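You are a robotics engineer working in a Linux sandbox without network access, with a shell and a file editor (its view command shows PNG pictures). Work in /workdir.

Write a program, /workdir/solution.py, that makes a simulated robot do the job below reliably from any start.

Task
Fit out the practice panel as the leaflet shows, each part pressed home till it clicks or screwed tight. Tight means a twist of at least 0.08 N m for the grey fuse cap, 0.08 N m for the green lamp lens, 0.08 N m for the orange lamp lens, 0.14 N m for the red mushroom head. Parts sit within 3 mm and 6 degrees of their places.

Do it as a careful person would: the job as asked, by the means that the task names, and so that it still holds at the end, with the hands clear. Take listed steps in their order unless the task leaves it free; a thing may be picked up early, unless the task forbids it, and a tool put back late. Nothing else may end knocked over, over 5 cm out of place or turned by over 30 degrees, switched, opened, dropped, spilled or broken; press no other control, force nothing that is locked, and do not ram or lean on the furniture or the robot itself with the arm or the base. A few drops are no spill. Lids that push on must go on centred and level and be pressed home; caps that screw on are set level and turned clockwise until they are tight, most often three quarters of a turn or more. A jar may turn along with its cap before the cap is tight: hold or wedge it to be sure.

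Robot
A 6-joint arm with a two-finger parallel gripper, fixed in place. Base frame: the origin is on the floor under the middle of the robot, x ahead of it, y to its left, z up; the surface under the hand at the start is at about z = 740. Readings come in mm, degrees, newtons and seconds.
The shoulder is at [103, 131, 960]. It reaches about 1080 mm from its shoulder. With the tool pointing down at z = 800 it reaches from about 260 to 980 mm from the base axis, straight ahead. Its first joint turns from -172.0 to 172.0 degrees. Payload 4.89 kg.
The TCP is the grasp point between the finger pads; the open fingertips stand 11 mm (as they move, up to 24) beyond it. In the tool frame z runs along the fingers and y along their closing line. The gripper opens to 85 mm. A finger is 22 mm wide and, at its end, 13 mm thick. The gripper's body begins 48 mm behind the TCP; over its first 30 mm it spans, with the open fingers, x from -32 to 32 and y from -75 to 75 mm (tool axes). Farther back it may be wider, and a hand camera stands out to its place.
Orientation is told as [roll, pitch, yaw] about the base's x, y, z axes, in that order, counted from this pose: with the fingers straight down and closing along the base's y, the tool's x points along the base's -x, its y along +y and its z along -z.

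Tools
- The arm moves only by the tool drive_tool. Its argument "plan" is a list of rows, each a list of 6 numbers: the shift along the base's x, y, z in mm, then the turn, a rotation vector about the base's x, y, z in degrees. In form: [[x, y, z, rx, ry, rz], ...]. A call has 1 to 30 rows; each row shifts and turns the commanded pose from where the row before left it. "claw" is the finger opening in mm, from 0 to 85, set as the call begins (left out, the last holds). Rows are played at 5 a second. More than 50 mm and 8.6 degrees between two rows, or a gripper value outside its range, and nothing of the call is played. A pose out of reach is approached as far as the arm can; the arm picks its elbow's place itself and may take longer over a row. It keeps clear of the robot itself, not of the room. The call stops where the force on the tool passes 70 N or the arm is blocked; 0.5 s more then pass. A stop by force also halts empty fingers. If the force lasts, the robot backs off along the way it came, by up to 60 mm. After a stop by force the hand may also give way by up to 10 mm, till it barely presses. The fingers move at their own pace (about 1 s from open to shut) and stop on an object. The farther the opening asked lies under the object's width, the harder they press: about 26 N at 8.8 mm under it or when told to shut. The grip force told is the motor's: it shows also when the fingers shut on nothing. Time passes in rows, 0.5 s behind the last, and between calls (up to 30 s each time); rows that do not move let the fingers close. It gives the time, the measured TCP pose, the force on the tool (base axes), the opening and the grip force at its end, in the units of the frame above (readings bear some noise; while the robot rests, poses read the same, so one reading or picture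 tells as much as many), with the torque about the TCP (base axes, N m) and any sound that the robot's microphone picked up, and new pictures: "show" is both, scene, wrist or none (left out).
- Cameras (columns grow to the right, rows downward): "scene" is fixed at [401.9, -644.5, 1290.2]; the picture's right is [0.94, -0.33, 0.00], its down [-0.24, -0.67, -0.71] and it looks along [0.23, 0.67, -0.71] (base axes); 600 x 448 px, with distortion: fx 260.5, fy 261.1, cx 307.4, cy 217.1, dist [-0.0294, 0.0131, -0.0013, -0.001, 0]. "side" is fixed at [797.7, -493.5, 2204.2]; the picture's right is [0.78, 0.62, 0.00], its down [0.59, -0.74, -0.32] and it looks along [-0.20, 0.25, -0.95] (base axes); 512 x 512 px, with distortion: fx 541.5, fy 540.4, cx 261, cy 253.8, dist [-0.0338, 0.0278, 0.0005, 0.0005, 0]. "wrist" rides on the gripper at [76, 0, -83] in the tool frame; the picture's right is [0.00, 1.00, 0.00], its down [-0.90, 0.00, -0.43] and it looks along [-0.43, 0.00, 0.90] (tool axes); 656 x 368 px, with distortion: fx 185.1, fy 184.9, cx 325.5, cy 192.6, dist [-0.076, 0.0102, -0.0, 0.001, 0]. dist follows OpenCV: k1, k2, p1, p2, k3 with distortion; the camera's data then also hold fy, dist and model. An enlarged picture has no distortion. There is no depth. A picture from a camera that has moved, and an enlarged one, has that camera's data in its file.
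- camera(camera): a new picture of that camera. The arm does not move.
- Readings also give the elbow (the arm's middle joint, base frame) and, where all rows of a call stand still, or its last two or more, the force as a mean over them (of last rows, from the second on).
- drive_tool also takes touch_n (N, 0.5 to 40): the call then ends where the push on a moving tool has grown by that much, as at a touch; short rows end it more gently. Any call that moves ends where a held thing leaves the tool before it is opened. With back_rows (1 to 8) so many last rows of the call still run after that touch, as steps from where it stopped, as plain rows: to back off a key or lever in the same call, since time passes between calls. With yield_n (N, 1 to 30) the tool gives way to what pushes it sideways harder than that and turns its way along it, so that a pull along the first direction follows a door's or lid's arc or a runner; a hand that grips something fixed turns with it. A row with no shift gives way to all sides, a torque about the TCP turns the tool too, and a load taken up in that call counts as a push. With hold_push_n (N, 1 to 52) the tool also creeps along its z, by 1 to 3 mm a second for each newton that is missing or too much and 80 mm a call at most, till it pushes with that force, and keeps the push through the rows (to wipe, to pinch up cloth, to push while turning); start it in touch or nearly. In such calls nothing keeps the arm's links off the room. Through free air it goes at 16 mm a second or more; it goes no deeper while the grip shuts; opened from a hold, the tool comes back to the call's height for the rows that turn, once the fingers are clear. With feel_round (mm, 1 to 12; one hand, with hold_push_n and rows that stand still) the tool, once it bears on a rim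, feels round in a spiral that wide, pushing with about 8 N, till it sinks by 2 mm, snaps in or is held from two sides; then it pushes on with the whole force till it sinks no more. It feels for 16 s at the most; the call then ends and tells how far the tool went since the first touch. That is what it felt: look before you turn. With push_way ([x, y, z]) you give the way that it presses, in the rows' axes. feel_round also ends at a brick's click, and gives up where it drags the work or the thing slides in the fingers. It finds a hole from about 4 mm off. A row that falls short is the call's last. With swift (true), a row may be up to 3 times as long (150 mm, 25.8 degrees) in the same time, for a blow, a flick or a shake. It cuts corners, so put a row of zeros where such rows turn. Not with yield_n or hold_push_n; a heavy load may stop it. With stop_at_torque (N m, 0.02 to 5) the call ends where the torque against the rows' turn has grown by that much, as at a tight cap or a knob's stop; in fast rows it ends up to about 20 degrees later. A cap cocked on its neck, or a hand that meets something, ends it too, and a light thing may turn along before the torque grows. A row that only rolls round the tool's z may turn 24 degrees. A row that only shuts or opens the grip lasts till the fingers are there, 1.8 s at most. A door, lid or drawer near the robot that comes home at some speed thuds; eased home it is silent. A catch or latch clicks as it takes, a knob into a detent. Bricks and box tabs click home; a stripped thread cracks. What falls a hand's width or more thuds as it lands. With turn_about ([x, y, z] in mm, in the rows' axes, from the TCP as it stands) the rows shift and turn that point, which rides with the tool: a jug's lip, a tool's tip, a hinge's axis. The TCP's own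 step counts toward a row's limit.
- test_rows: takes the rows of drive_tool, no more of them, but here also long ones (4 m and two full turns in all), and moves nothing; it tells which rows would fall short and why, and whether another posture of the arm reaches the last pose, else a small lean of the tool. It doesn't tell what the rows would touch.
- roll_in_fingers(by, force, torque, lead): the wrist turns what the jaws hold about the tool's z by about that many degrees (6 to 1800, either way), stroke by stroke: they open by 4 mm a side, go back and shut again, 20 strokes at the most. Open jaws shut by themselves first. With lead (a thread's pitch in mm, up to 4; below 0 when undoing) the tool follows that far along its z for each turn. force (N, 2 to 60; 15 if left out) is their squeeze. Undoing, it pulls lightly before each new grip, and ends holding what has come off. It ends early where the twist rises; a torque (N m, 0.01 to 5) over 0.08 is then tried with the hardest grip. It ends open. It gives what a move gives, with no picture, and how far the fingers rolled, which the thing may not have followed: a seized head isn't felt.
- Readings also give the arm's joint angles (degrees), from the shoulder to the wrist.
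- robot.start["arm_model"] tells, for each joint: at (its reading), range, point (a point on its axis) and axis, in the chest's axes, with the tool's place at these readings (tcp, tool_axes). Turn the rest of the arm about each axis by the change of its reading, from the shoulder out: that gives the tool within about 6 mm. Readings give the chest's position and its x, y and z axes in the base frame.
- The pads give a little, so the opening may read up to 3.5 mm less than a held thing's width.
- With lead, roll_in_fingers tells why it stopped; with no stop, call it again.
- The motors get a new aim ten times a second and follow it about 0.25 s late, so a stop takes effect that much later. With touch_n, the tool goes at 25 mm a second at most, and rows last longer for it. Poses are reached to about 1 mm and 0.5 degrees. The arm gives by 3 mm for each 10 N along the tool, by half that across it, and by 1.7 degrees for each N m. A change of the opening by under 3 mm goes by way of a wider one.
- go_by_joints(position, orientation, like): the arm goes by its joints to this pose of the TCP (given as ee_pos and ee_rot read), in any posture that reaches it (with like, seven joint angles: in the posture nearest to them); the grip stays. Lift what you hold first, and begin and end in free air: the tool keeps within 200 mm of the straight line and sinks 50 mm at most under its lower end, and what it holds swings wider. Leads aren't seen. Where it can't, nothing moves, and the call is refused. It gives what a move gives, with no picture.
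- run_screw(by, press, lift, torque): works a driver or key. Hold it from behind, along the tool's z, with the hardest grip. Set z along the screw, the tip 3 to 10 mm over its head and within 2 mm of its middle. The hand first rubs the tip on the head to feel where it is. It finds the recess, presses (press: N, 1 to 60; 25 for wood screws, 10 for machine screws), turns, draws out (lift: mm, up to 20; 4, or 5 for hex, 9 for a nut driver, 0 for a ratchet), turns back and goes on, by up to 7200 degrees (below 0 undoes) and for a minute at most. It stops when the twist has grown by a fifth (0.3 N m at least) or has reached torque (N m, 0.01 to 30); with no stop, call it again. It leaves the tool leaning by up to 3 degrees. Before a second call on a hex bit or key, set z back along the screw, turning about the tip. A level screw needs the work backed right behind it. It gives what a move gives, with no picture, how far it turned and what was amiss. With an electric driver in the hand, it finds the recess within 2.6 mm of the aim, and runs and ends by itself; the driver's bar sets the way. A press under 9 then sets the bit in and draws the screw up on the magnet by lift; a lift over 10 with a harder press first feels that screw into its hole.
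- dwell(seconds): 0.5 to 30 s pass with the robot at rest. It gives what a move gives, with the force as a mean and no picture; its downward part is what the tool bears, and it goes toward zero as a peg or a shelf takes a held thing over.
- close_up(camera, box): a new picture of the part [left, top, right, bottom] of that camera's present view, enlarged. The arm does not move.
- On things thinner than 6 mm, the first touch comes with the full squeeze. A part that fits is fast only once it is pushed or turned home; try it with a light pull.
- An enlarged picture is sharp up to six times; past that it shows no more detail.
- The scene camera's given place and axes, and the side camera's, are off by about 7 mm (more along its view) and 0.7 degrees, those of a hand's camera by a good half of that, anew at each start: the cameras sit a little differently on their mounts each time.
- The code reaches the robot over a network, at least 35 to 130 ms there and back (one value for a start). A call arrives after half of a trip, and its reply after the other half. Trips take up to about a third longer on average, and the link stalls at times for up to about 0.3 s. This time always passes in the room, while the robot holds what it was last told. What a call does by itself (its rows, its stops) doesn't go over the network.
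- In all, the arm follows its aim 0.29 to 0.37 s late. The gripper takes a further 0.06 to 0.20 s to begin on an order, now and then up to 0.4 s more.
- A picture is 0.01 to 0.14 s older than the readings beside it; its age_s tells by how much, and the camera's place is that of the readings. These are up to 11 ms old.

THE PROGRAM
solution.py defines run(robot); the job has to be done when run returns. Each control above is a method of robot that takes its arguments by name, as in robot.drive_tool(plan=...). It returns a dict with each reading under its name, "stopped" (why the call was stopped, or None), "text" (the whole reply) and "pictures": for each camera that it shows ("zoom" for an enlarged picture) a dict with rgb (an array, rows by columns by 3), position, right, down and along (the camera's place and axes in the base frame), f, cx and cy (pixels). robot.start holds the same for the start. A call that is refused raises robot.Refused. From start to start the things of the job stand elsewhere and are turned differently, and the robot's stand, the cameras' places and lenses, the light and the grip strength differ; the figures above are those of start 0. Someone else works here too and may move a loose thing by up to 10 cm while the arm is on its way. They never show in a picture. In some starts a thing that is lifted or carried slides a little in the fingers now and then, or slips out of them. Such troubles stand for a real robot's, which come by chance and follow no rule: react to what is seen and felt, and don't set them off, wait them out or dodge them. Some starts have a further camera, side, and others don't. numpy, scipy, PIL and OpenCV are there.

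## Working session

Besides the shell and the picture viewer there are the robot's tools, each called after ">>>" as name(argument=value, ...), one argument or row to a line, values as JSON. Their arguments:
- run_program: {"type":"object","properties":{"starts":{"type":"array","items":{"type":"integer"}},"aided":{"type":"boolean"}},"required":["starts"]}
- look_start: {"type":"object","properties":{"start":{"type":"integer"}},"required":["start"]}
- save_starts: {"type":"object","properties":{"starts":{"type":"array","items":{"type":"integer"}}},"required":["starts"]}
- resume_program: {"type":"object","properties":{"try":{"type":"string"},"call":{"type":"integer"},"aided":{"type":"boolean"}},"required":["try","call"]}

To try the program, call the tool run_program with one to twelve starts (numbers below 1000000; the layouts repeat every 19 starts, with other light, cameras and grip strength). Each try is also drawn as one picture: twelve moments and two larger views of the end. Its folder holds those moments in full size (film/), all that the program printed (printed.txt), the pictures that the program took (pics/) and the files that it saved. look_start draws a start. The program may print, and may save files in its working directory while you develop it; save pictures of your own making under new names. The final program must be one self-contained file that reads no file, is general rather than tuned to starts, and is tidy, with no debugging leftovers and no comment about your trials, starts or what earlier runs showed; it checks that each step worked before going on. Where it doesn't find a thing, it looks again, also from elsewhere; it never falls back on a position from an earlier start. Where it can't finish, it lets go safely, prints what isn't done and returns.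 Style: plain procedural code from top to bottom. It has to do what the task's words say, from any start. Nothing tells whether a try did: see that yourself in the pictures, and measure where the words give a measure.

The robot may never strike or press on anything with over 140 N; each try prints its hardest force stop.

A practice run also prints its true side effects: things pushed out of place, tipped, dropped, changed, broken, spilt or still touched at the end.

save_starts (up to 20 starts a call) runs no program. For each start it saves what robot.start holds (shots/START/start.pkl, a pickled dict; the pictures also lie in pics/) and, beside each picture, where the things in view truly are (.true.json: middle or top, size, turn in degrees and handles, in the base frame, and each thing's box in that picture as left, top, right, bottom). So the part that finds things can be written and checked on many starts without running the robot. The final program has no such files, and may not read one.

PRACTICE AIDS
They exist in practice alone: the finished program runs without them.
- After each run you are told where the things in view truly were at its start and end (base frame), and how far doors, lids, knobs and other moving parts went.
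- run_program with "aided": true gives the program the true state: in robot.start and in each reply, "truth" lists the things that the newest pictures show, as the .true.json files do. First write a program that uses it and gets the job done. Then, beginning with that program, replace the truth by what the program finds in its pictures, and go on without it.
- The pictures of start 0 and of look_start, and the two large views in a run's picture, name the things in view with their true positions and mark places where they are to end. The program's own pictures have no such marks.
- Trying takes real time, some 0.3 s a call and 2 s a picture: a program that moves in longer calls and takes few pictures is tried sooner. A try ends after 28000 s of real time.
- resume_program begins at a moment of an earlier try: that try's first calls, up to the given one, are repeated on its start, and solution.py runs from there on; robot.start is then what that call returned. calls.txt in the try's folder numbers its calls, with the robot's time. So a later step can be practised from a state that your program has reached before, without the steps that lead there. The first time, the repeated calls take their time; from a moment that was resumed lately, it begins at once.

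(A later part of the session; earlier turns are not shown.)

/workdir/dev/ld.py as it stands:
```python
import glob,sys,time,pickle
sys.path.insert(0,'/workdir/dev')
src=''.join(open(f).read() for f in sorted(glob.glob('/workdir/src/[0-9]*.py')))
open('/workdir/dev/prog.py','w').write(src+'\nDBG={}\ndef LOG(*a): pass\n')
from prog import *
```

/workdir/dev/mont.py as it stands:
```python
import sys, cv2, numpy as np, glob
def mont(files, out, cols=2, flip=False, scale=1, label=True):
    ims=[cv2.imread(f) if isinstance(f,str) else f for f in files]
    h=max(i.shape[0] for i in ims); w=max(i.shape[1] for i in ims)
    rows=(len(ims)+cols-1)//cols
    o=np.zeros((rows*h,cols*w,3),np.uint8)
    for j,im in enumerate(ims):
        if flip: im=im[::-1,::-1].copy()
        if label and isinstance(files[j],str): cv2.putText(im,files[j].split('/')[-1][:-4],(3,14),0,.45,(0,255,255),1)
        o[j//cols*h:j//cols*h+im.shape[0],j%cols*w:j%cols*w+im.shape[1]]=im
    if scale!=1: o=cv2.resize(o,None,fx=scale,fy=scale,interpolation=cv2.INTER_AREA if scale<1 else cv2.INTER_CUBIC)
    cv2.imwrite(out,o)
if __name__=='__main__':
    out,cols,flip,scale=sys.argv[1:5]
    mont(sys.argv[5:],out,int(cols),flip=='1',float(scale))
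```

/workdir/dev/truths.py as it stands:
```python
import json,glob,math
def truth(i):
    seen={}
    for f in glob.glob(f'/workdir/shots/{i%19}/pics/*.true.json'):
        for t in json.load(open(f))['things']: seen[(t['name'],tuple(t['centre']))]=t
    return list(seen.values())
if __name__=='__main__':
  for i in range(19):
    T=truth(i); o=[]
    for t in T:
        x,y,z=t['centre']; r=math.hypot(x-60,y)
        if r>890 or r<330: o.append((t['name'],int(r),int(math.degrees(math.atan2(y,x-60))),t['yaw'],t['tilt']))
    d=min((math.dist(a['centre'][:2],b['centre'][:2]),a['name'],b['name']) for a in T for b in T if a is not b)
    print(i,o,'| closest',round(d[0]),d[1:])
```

```bash
cd /workdir; for s in 1 5 12; do echo "== $s"; grep -nE "DROP|PRINT|search|shift" runs/026_start$s/log.txt | cut -c1-260 | head -60; done
```

```text
== 1
6:171s c64 p28 DROP power module [576.40 188.50 862.10] [[[528.00 320.00 755.00] 90 -166.00]]
8:176s c65 p28 PRINT power module: it slipped out of the fingers
9:184s c71 p31 search 3 [[power module [[527.82 319.54 755.15] [0.00 -1.00 0.00]]]] 11.77
10:207s c77 p34 shift power module [527.77 319.60 755.15] [0.00 1.00 0.00] 56 56 68.00 50.00
48:414s c174 p45 DROP green terminal block [629.20 -70.30 897.80] [[[593.00 -46.00 785.00] 90 89.00]]
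50:418s c175 p45 PRINT green terminal block: it slipped out of the fingers
51:426s c181 p48 search 3 [[green terminal block [[592.99 -46.53 785.15] [-1.00 0.00 0.00]]]] 1.92
52:438s c187 p51 PRINT green terminal block: the hand can't get hold of it
53:476s c193 p54 search 3 [[green terminal block [[592.92 -46.34 785.15] [-1.00 0.00 0.00]]]] 1.09
54:488s c199 p57 PRINT green terminal block: the hand can't get hold of it
55:526s c205 p60 search 3 [[green terminal block [[594.97 -46.92 782.45] [0.00 0.00 -1.00]]]] 2.69
56:539s c211 p63 shift green terminal block [589.71 -46.92 795.19] [0.06 -0.22 -0.97] 30 30 42.00 17.83
58:564s c213 p64 PRINT green terminal block: it isn't where it was seen
59:576s c219 p67 search 3 [[green terminal block [[594.77 -46.37 782.45] [0.00 0.00 -1.00]]]] 2.64
60:590s c225 p70 shift green terminal block [589.90 -46.88 795.63] [-0.04 0.27 -0.96] 30 30 42.00 4.90
62:618s c227 p71 PRINT green terminal block: it isn't where it was seen
63:630s c233 p74 search 3 [[green terminal block [[594.52 -46.49 782.45] [0.00 0.00 1.00]]]] 2.66
64:644s c239 p77 PRINT green terminal block: the hand can't get hold of it
65:680s c245 p80 search 3 [[green terminal block [[594.56 -46.75 782.45] [0.00 0.00 1.00]]]] 2.48
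66:693s c251 p83 shift green terminal block [594.17 -46.80 786.71] [0.06 0.04 -1.00] 30 30 37.00 12.60
68:720s c253 p84 PRINT green terminal block: it isn't where it was seen
69:728s c259 p87 search 3 [[green terminal block [[595.19 -46.37 782.45] [0.00 0.00 -1.00]]]] 2.56
70:742s c265 p90 shift green terminal block [592.74 -46.35 790.13] [-0.51 -0.02 -0.86] 30 30 37.00 31.85
77:796s c280 p92 shift green terminal block [575.18 299.18 752.45] [0.00 0.00 -1.00] 17 17 29.00 50.00
79:801s c282 p93 PRINT green terminal block: it isn't where it was seen
80:808s c288 p96 search 3 [[green terminal block [[571.94 296.27 755.15] [-1.00 0.00 0.00]]]] 1.59
81:824s c294 p99 shift green terminal block [571.92 296.44 755.15] [-1.00 0.00 0.00] 17 17 29.00 50.00
105:943s c352 p106 DROP relay [602.90 -142.90 862.30] [[[570.00 -332.00 754.00] 90 -2.00]]
107:948s c353 p106 PRINT relay: it slipped out of the fingers
108:955s c359 p109 search 3 [[relay None]] 10.44
110:1129s c429 p144 search 18 [[relay [[570.08 -332.51 754.15] [-1.00 0.00 0.00]]] [fuse cap [[524.89 -307.56 754.18] [0.00 0.00 1.00]]]] 5.48
111:1159s c436 p147 shift relay [570.00 -332.32 754.15] [-1.00 0.00 0.00] 21 21 33.00 50.00
125:1245s c469 p151 shift relay [908.40 -363.10 760.65] [0.00 0.00 1.00] 28 28 40.00 10.00
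240:2079s c731 p183 PRINT All parts are fitted.
== 5
13:209s c84 p31 DROP processor module [658.30 222.80 922.80] [[[749.00 191.00 755.00] 90 -104.00]]
15:214s c85 p31 PRINT processor module: it slipped out of the fingers
16:221s c91 p34 search 3 [[processor module [[749.96 191.23 755.31] [0.00 1.00 0.00]]]] 3.70
17:233s c97 p37 PRINT processor module: the hand can't get hold of it
18:271s c103 p40 search 3 [[processor module [[749.49 190.36 755.31] [0.00 -1.00 0.00]]]] 3.39
19:287s c109 p43 PRINT processor module: the hand can't get hold of it
20:325s c115 p46 search 3 [[processor module [[749.77 191.55 755.31] [0.00 1.00 0.00]]]] 2.71
21:337s c121 p49 shift processor module [749.90 191.28 755.31] [0.00 1.00 0.00] 56 56 68.00 0.00
23:368s c123 p50 PRINT processor module: it lies otherwise than it seemed to
24:368s c123 p50 shift processor module [749.98 191.49 755.31] [0.00 -1.00 0.00] 56 56 68.00 10.00
31:403s c138 p52 shift processor module [824.88 274.49 755.31] [-0.00 -1.00 0.00] 56 56 68.00 40.00
33:407s c140 p53 PRINT processor module: it isn't where it was seen
34:432s c147 p56 search 3 [[processor module [[825.74 275.08 755.31] [0.00 -1.00 0.00]]]] 3.82
35:457s c154 p59 shift processor module [825.77 275.20 755.31] [0.00 -1.00 0.00] 56 56 68.00 50.00
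49:539s c188 p63 shift input module [908.54 428.13 772.31] [0.00 0.00 1.00] 56 56 68.00 10.00
66:632s c231 p68 DROP output module [606.90 209.90 926.00] [[[525.00 220.00 799.00] 94 -119.00]]
68:638s c232 p68 PRINT output module: it slipped out of the fingers
69:645s c238 p71 search 3 [[output module None]] 3.41
70:660s c244 p74 shift output module [524.99 220.42 798.52] [0.51 -0.85 -0.08] 56 56 63.00 60.67
91:794s c292 p80 shift orange terminal block [727.92 7.99 752.61] [0.00 0.00 1.00] 17 17 24.00 10.00
122:954s c369 p89 DROP relay [712.40 -148.30 863.10] [[[712.00 -148.00 760.00] 0 128.00]]
124:959s c370 p89 PRINT relay: it slipped out of the fingers
125:966s c376 p92 search 3 [[relay [[711.91 -147.97 760.81] [0.00 0.00 1.00]]]] 13.04
230:1805s c618 p124 PRINT All parts are fitted.
== 12
6:160s c64 p28 DROP power module [470.70 422.20 865.10] [[[521.00 463.00 755.00] 90 -113.00]]
8:165s c65 p28 PRINT power module: it slipped out of the fingers
9:172s c71 p31 search 3 [[power module [[521.08 463.07 755.28] [0.00 -1.00 0.00]]]] 5.51
10:190s c77 p34 shift power module [520.91 462.66 755.28] [0.00 1.00 0.00] 56 56 68.00 0.00
17:230s c92 p36 shift power module [425.77 501.05 755.28] [0.00 1.00 0.00] 56 56 68.00 50.00
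34:326s c135 p41 DROP processor module [507.60 344.30 925.20] [[[463.00 305.00 798.00] 84 -95.00]]
36:331s c136 p41 PRINT processor module: it slipped out of the fingers
37:338s c142 p44 search 3 [[processor module None]] 7.34
39:435s c184 p65 search 18 [[processor module None]] 10.46
40:665s c226 p86 search 3 [[processor module None]] 0.29
41:739s c262 p104 search 18 [[processor module None]] 7.15
42:841s c280 p113 PRINT processor module: it is nowhere to be seen
46:888s c290 p114 DROP input module [530.50 358.80 925.20] [[[529.00 668.00 755.00] 90 -139.00]]
48:893s c291 p114 PRINT input module: it slipped out of the fingers
49:900s c297 p117 search 3 [[processor module None] [input module None]] 9.15
50:974s c333 p135 search 18 [[processor module None] [input module [[529.24 667.81 755.28] [0.00 1.00 0.00]]]] 14.25
51:1007s c339 p138 shift input module [529.52 667.70 755.28] [0.00 1.00 0.00] 56 56 68.00 0.00
58:1046s c354 p140 shift input module [423.97 500.30 755.28] [0.00 1.00 0.00] 56 56 68.00 50.00
103:1281s c466 p153 PRINT relay: the fingers didn't close on it as they should
104:1290s c473 p156 search 3 [[processor module None] [relay [[696.32 -101.47 750.78] [0.00 -1.00 0.00]]]] 8.94
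105:1317s c479 p159 PRINT relay: the hand can't get hold of it
106:1345s c485 p162 search 3 [[processor module None] [relay [[696.94 -101.92 750.78] [0.00 -1.00 0.00]]]] 11.24
107:1373s c491 p165 PRINT relay: the hand can't get hold of it
108:1402s c497 p168 search 3 [[processor module None] [relay None]] 10.96
109:1479s c521 p180 PRINT relay: the hand can't get hold of it
110:1502s c527 p183 search 3 [[processor module None] [relay None]] 12.30
111:1532s c533 p186 shift fuse cap [771.76 -184.49 754.31] [0.00 0.00 1.00] 25.80 25.80 37.80 0.00
118:1591s c548 p188 PRINT relay: the hand can't get hold of it
119:1602s c554 p191 search 3 [[processor module None] [relay None]] 11.24
120:1630s c560 p194 PRINT relay: the hand can't get hold of it
121:1653s c566 p197 search 3 [[processor module None] [relay None]] 13.65
122:1753s c590 p209 PRINT relay: the hand can't get hold of it
123:1776s c596 p212 search 3 [[processor module None] [relay None]] 9.06
124:1802s c602 p215 shift relay [696.80 -103.16 750.18] [-0.03 1.00 0.01] 40.24 28 52.24 49.41
126:1823s c604 p216 PRINT relay: it isn't where it was seen
127:1830s c610 p219 search 3 [[processor module None] [relay None]] 8.66
129:1998s c682 p255 search 18 [[processor module None] [relay [[694.13 -102.53 760.78] [0.00 0.00 1.00]]]] 25.16
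130:2041s c688 p258 PRINT relay: the hand can't get hold of it
131:2068s c694 p261 search 3 [[processor module None] [relay [[695.48 -104.21 754.28] [-1.00 0.00 0.00]]]] 4.56
132:2093s c701 p264 shift relay [702.42 -103.08 745.72] [-0.99 -0.01 0.13] 21 21 28.00 42.35
134:2108s c703 p265 PRINT relay: it isn't where it was seen
135:2117s c709 p268 search 3 [[processor module None] [relay None]] 10.78
136:2160s c721 p274 shift relay [613.76 14.82 786.41] [-0.45 0.13 0.89] 28 28 35.00 37.96
138:2181s c723 p275 PRINT relay: it isn't where it was seen
139:2189s c729 p278 search 3 [[processor module None] [relay None]] 5.33
140:2212s c735 p281 PRINT relay: the hand can't get hold of it
141:2237s c741 p284 search 3 [[processor module None] [relay None]] 6.68
142:2256s c747 p287 shift relay [695.43 -102.06 752.12] [0.01 1.00 0.03] 28 28 40.00 28.10
144:2278s c750 p288 PRINT relay: it isn't where it was seen
145:2286s c756 p291 search 3 [[processor module None] [relay None]] 7.09
146:2307s c762 p294 shift relay [695.11 -102.28 751.40] [0.01 1.00 0.01] 28 28 40.00 29.21
148:2331s c765 p295 PRINT relay: it isn't where it was seen
149:2339s c771 p298 search 3 [[processor module None] [relay None]] 8.51
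150:2384s c783 p304 shift relay [614.17 20.48 787.69] [0.55 0.13 0.82] 34.08 28 46.08 39.13
152:2412s c785 p305 PRINT relay: it isn't where it was seen
153:2420s c791 p308 search 3 [[processor module None] [relay None]] 7.80
154:2446s c797 p311 PRINT relay: the hand can't get hold of it
155:2472s c803 p314 search 3 [[processor module None] [relay [[694.89 -104.14 754.28] [-1.00 0.00 0.00]]]] 9.47
156:2494s c809 p317 PRINT relay: the hand can't get hold of it
157:2522s c815 p320 search 3 [[processor module None] [relay None]] 9.48
```

```bash
cd /workdir; for s in 9 14 17; do echo "== $s"; grep -nE "DROP|PRINT|search|shift|  !.*(left|slip)" runs/026_start$s/log.txt | cut -c1-260 | head -40; done; cat dev/dbg.py
```

```text
== 9
9:183s c65 p28 DROP power module [809.70 244.30 894.20] [[[696.00 256.00 755.00] 90 -122.00]]
11:188s c66 p28 PRINT power module: it slipped out of the fingers
12:200s c72 p31 search 3 [[power module [[696.49 255.51 754.87] [0.00 1.00 0.00]]]] 6.96
13:228s c79 p34 shift power module [696.06 255.33 754.87] [0.00 1.00 0.00] 56 56 68.00 50.00
45:415s c159 p43 DROP output module [701.30 46.30 924.40] [[[668.00 26.00 802.00] 0 -148.00]]
47:421s c160 p43 PRINT output module: it slipped out of the fingers
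49:429s c166 p46 search 3 [[output module [[667.96 26.14 801.87] [0.00 0.00 1.00]]]] 2.90
76:603s c236 p56 DROP relay [879.40 -89.00 854.20] [[[879.00 -89.00 760.00] 0 113.00]]
78:608s c237 p56 PRINT relay: it slipped out of the fingers
79:620s c243 p59 search 3 [[relay [[879.32 -89.22 760.37] [0.00 0.00 1.00]]]] 1.70
94:714s c285 p66 shift relay [1063.07 -367.41 760.37] [0.00 0.00 1.00] 32.25 28 44.25 50.00
103:758s c302 p69 PRINT relay: it lies otherwise than it seemed to
125:852s c350 p77 PRINT duct cover: it isn't home
134:892s c369 p80 shift fuse [609.39 -232.86 758.87] [0.00 0.00 1.00] 9.80 9.80 16.80 0.00
157:1031s c424 p90 shift fuse cap [954.08 -316.87 753.90] [0.00 0.00 1.00] 25.80 25.80 37.80 10.00
176:1178s c466 p95 shift fuse cap [868.12 -480.09 753.90] [0.00 0.00 1.00] 25.80 25.80 37.80 10.00
241:1753s c608 p109 PRINT All parts are fitted.
== 14
12:190s c74 p30 PRINT processor module: it isn't where it was seen
13:199s c80 p33 search 3 [[processor module [[500.48 497.71 768.79] [0.00 0.00 1.00]]]] 3.53
17:230s c95 p37   ! drive_tool stopped in row 5: the held thing left the tool; the commanded pose is now the measured one thud, thud [501.10 497.30 865.00] [-0.10 0.30 0.30] 0.00
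18:232s c95 p37 PRINT processor module: it slipped out of the fingers
19:240s c101 p40 search 3 [[processor module None]] 0.34
21:309s c138 p58 search 18 [[processor module None]] 2.91
22:534s c182 p79 search 3 [[processor module None]] 1.04
23:611s c220 p97 search 18 [[processor module None]] 10.39
24:655s c227 p100 PRINT processor module: it is nowhere to be seen
28:699s c237 p101 DROP input module [712.10 226.20 895.70] [[[764.00 318.00 755.00] 90 22.00]]
30:704s c238 p101 PRINT input module: it slipped out of the fingers
31:711s c244 p104 search 3 [[processor module None] [input module [[764.21 318.11 755.14] [0.00 -1.00 0.00]]]] 4.06
32:724s c250 p107 shift input module [764.05 318.10 755.14] [0.00 -1.00 0.00] 56 56 63.00 0.00
39:758s c265 p109 shift input module [500.64 400.55 755.14] [-0.00 -1.00 0.00] 56 56 68.00 50.00
56:848s c308 p114   ! drive_tool stopped in row 9: the held thing left the tool; the commanded pose is now the measured one thud [578.30 423.70 924.40] [1.60 -1.50 0.90] 0.00
57:851s c308 p114 PRINT output module: it slipped out of the fingers
58:859s c314 p117 search 3 [[processor module None] [output module [[560.97 547.24 772.14] [0.00 0.00 1.00]]]] 3.41
69:933s c348 p123 DROP green terminal block [576.10 -117.20 870.00] [[[500.00 -223.00 748.00] 90 -13.00]]
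71:938s c349 p123 PRINT green terminal block: it slipped out of the fingers
73:945s c355 p126 search 3 [[processor module None] [green terminal block [[501.54 -222.50 748.64] [0.00 -1.00 0.00]]] [fuse [[578.14 -231.02 745.05] [-1.00 0.00 0.00]]]] 4.14
74:965s c361 p129 shift green terminal block [500.85 -223.47 748.64] [0.00 -1.00 0.00] 30 30 42.00 30.00
112:1171s c457 p140 DROP relay [724.50 -155.40 860.70] [[[676.00 -211.00 762.00] 90 -101.00]]
114:1176s c458 p140 PRINT relay: it slipped out of the fingers
115:1183s c464 p143 search 3 [[processor module None] [relay [[683.82 -217.58 766.64] [0.00 0.00 1.00]]]] 16.57
116:1209s c470 p146 shift relay [676.67 -211.29 761.93] [0.03 1.00 -0.02] 28 28 35.00 2.07
123:1256s c485 p148 shift relay [500.99 400.23 750.64] [0.00 1.00 0.00] 28 28 40.00 40.00
153:1412s c557 p159 shift fuse [578.14 -231.02 745.05] [-1.00 0.00 0.00] 9.80 9.80 21.80 0.00
160:1451s c573 p161 shift fuse [798.63 350.08 745.05] [-1.00 0.00 0.00] 9.80 9.80 21.80 30.00
243:2156s c760 p182 PRINT Not done: processor module
== 17
6:166s c63 p28   ! drive_tool stopped in row 5: the held thing left the tool; the commanded pose is now the measured one None [567.50 511.30 863.50] [-0.80 0.60 -0.80] 0.00
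7:168s c63 p28 PRINT power module: it slipped out of the fingers
8:176s c69 p31 search 3 [[power module [[550.62 446.72 755.15] [0.00 -1.00 0.00]]]] 8.13
9:192s c75 p34 shift power module [550.36 446.81 754.38] [0.00 -1.00 0.01] 56 56 68.00 0.71
11:227s c77 p35 PRINT power module: it lies otherwise than it seemed to
12:227s c77 p35 shift power module [550.76 447.29 754.38] [-0.00 1.00 0.01] 56 56 68.00 0.71
14:232s c79 p36 PRINT power module: it lies otherwise than it seemed to
15:232s c79 p36 shift power module [550.86 447.12 754.38] [0.00 -1.00 0.01] 56 56 68.00 0.71
22:266s c94 p38 shift power module [675.32 449.02 755.15] [-0.00 -1.00 0.00] 56 56 68.00 40.00
39:368s c137 p43 DROP processor module [698.60 278.10 923.00] [[[756.00 351.00 769.00] 0 -42.00]]
41:374s c138 p43 PRINT processor module: it slipped out of the fingers
42:381s c144 p46 search 3 [[processor module [[755.51 351.41 768.80] [0.00 0.00 1.00]]]] 3.43
88:655s c269 p62 DROP relay [616.80 -109.50 860.90] [[[542.00 -62.00 780.00] 90 173.00]]
90:660s c270 p62 PRINT relay: it slipped out of the fingers
91:668s c276 p65 search 3 [[relay [[541.95 -62.35 780.65] [0.00 -1.00 0.00]]]] 8.78
92:687s c282 p68 PRINT relay: the hand can't get hold of it
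93:715s c288 p71 search 3 [[relay None]] 1.78
94:729s c294 p74 PRINT relay: the hand can't get hold of it
95:758s c300 p77 search 3 [[relay None]] 0.32
96:768s c306 p80 shift relay [542.02 -57.03 776.73] [-1.00 -0.08 0.00] 33.97 21 45.97 4.59
110:859s c339 p84 shift relay [624.05 373.06 754.15] [-1.00 0.00 0.00] 21 21 33.00 50.00
112:864s c341 p85 PRINT relay: it isn't where it was seen
113:885s c348 p88 search 3 [[relay [[625.01 376.87 750.65] [0.00 -1.00 0.00]]]] 2.64
114:896s c354 p91 shift relay [625.47 377.09 750.65] [0.00 -1.00 0.00] 28 28 40.00 50.00
131:996s c397 p96 DROP duct cover [709.50 -11.70 899.90] []
133:1001s c398 p96 PRINT duct cover: it slipped out of the fingers
134:1009s c404 p99 search 3 [[duct cover [[764.41 -0.44 744.90] [0.00 0.00 1.00]]]] 4.03
139:1051s c414 p103 PRINT duct cover: the fingers met something on their way down
140:1060s c421 p106 search 3 [[duct cover [[764.39 -0.55 744.90] [0.00 0.00 1.00]]]] 3.59
141:1072s c427 p109 shift duct cover [764.47 -0.54 744.90] [0.00 0.00 1.00] 31 31 43.00 0.00
243:1888s c660 p137 PRINT All parts are fitted.
from ld import *
from mont import mont
from truths import truth
from t1 import drawm
np.set_printoptions(suppress=True,linewidth=200,precision=2)
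def load(run):
    D=pickle.load(open(f'/workdir/runs/{run}/dbg.pkl','rb'))
    pics=sorted(glob.glob(f'/workdir/runs/{run}/pics/*zoom.png'),key=lambda p:int(p.split('/')[-1].split('_')[0]))
    def fill(o):
        if isinstance(o,dict):
            if 'n' in o and 'hand' in o:
                o['rgb']=cv2.imread(pics[o['n']])[...,::-1].copy(); o['coarse']={}
            else:
                for v in o.values(): fill(v)
        elif isinstance(o,list):
            for v in o: fill(v)
    fill(D); w=D['world']
    if 'panel' in w: w['panel']=w['things'][0]
    return D

def recal(run):
    D=load(run); w=D['world']; V=D['views']; n0=D['over'][0]['n']+1; n1=D['survey'][0]['n']; views=V[n0:n1]
    import os
    f=f'/workdir/runs/{run}/recal.pkl'
    if not os.path.exists(f):
        w['mount']=inverse(views[0]['hand'])@views[0]['pose']; calibrate(w,views); pickle.dump((w['mount'],w['panel']['pose']),open(f,'wb'))
    w['mount'],w['panel']['pose']=pickle.load(open(f,'rb')); w['bench']=w['panel']['pose'][2,3]
    for v in V+D['survey']+D['over']: v['pose']=v['hand']@w['mount']
    return D

NAMES={'white fuse':'fuse','black power module':'power module','white processor module':'processor module','blue input module':'input module','red output module':'output module','clear relay':'relay','grey fuse cap':'fuse cap','green lamp lens':'green lens','orange lamp lens':'orange lens','red mushroom head':'mushroom head'}
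def true_things(i):
    return [dict(kind=NAMES.get(t['name'],t['name']),pose=shift(*t['centre'][:2],t['foot_top_z'][0])@turn('z',t['yaw']+90),tilt=t['tilt'],centre=np.array(t['centre'])) for t in truth(i)]
def samples(kind,pose,view):
    m=MODELS[kind]; eye=apply(inverse(pose),view['pose'][:3,3]); f=m['faces']
    k=((unit(eye-f[:,:3])*f[:,3:]).sum(1)>.3)&~hidden(m,f[:,:3],eye); px=pixel(view,apply(pose,f[:,:3])); k&=in_picture(view,px)
    px=px[k].round().astype(int); return m['colours'][k],hues(view['rgb'])[px[:,1],px[:,0]]
```

```bash
cd /workdir; sed -n 88,128p runs/026_start12/log.txt | cut -c1-240; ls runs/026_start12/pics | wc -l; cat dev/mont.py; sed -n 1,40p dev/t20.py
```

```text
1209s c429 p149 shut 19.60 42.60 [-0.40 -0.40 0.50]
1219s c432 p150 grip True [0.77 0.78] [-0.01 2.43 0.00]
1226s c437 p150   ! drive_tool None snap [520.10 194.80 863.40] [-0.70 -0.20 12.00] 19.60
1226s c437 p150 push {'hold_push_n': 14, 'yield_n': 2} [520.04 194.81 826.55] [-0.70 -0.20 12.00]
1229s c437 p150 release [520.08 194.79 826.28] [-0.05 0.02 0.27] True
1233s c439 p150 grasp relay [665.10 52.98 760.78] [0.00 0.00 1.00] 21 21 33.00 0.00
1236s c441 p151 measure 1 relay 0.70 [0.05 -0.31 0.00 0.00 0.00 0.08]
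1246s c447 p151 shut 21.00 42.40 [0.10 0.30 0.00]
1251s c450 p152 grip True [0.63 0.65] [0.00 -0.58 0.00]
1259s c455 p152   ! drive_tool None snap [533.00 129.90 827.10] [-2.70 -2.90 24.60] 20.80
1259s c455 p152 push {'hold_push_n': 25, 'yield_n': 2} [533.51 129.75 786.37] [-2.70 -2.90 24.60]
1262s c455 p152 release [533.07 129.79 785.28] [0.44 -0.03 1.08] True
1265s c457 p152 grasp relay [694.93 -7.27 760.78] [0.00 0.00 1.00] 28 28 40.00 0.00
1268s c459 p153 measure 1 relay 0.79 [0.25 -0.52 0.00 0.00 0.00 1.23]
1278s c465 p153 shut 0.00 34.40 [0.40 -0.20 -0.40]
1281s c466 p153 PRINT relay: the fingers didn't close on it as they should
1290s c473 p156 search 3 [[processor module None] [relay [[696.32 -101.47 750.78] [0.00 -1.00 0.00]]]] 8.94
1317s c479 p159 PRINT relay: the hand can't get hold of it
1345s c485 p162 search 3 [[processor module None] [relay [[696.94 -101.92 750.78] [0.00 -1.00 0.00]]]] 11.24
1373s c491 p165 PRINT relay: the hand can't get hold of it
1402s c497 p168 search 3 [[processor module None] [relay None]] 10.96
1479s c521 p180 PRINT relay: the hand can't get hold of it
1502s c527 p183 search 3 [[processor module None] [relay None]] 12.30
1532s c533 p186 shift fuse cap [771.76 -184.49 754.31] [0.00 0.00 1.00] 25.80 25.80 37.80 0.00
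1562s c535 p187 measure 1 fuse cap 0.86 [-0.21 -0.64 0.00 0.00 0.00 0.00]
1572s c541 p187 shut 25.70 42.70 [0.40 -0.30 0.60]
1582s c544 p188 grip True [0.66 0.68] [0.00 0.00 0.00]
1585s c546 p188   ! drive_tool stopped in row 14: the force on the tool changed by as much as was asked; the commanded pose now lies on the r None [425.60 498.20 767.00] [-0.10 -0.40 0.00] 25.70
1588s c546 p188 touch [-0.95 1.51 -10.20 -0.14 0.01 0.20]
1588s c546 p188 release [425.95 498.49 740.33] [0.01 0.06 0.20] True
1591s c548 p188 PRINT relay: the hand can't get hold of it
1602s c554 p191 search 3 [[processor module None] [relay None]] 11.24
1630s c560 p194 PRINT relay: the hand can't get hold of it
1653s c566 p197 search 3 [[processor module None] [relay None]] 13.65
1753s c590 p209 PRINT relay: the hand can't get hold of it
1776s c596 p212 search 3 [[processor module None] [relay None]] 9.06
1802s c602 p215 shift relay [696.80 -103.16 750.18] [-0.03 1.00 0.01] 40.24 28 52.24 49.41
1823s c604 p216 measure 1 relay 0.39 [4.47 9.87 0.00 0.00 -0.00 -3.53]
1823s c604 p216 PRINT relay: it isn't where it was seen
1830s c610 p219 search 3 [[processor module None] [relay None]] 8.66
1948s c653 p240 short 4 [0.52 -4.59 -1.92 -0.07 0.11 0.03] [22.80 -0.30 0.00 98.80 96.70 103.80 22.60]
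1030
import sys, cv2, numpy as np, glob
def mont(files, out, cols=2, flip=False, scale=1, label=True):
    ims=[cv2.imread(f) if isinstance(f,str) else f for f in files]
    h=max(i.shape[0] for i in ims); w=max(i.shape[1] for i in ims)
    rows=(len(ims)+cols-1)//cols
    o=np.zeros((rows*h,cols*w,3),np.uint8)
    for j,im in enumerate(ims):
        if flip: im=im[::-1,::-1].copy()
        if label and isinstance(files[j],str): cv2.putText(im,files[j].split('/')[-1][:-4],(3,14),0,.45,(0,255,255),1)
        o[j//cols*h:j//cols*h+im.shape[0],j%cols*w:j%cols*w+im.shape[1]]=im
    if scale!=1: o=cv2.resize(o,None,fx=scale,fy=scale,interpolation=cv2.INTER_AREA if scale<1 else cv2.INTER_CUBIC)
    cv2.imwrite(out,o)
if __name__=='__main__':
    out,cols,flip,scale=sys.argv[1:5]
    mont(sys.argv[5:],out,int(cols),flip=='1',float(scale))
from drops import *
for r in sys.argv[1:]:
    for name,kind,w,thing,views,c in drops(r):
        if c and c[0]['centre'][2]<700: continue
        if c and c[0]['tilt'] in (0,180,90) and c[0]['foot_top_z'][0]<742 and 'terminal' not in kind and kind!='processor module': continue
        thing['pose']=None; t0=time.time(); T=np.array(c[0]['centre']) if c else np.array([542,143,800.]); known=placed_things(w)
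        sp=odd_spots(w,kind,views); d=[length(p-T) for p in sp]; k=int(np.argmin(d)) if d else 0
        if not d or d[k]>40 and c: print(name,kind,'no spot',len(sp)); continue
        vs=[v for v in showing(views,sp[k],8,3) if not hidden_by(known,sp[k][None],v)[0]]
        if not vs: print(name,kind,'hidden'); continue
        out=[]
        for q,p in (match_leaning(w,kind,sp[k],vs,known),match_at(w,kind,np.r_[sp[k][:2],ground_under(w,sp[k])],vs,known)):
            out.append((round(q,2),None if p is None else (apply(p,MODELS[kind]['middle'])-T).round(),None if p is None else round(angle_between(p[:3,2],UP))))
            if len(out)==1: thing['pose']=p
        g=None
        if thing['pose'] is not None:
            thing['pose']=squared(thing); g=plan_shift(w,thing)
        print(name,kind,c and c[0]['tilt'],'rank',k,'/',len(sp),len(vs),*out[0],'| rest',*out[1],'grasp',bool(g),round(time.time()-t0,1),flush=True)
```

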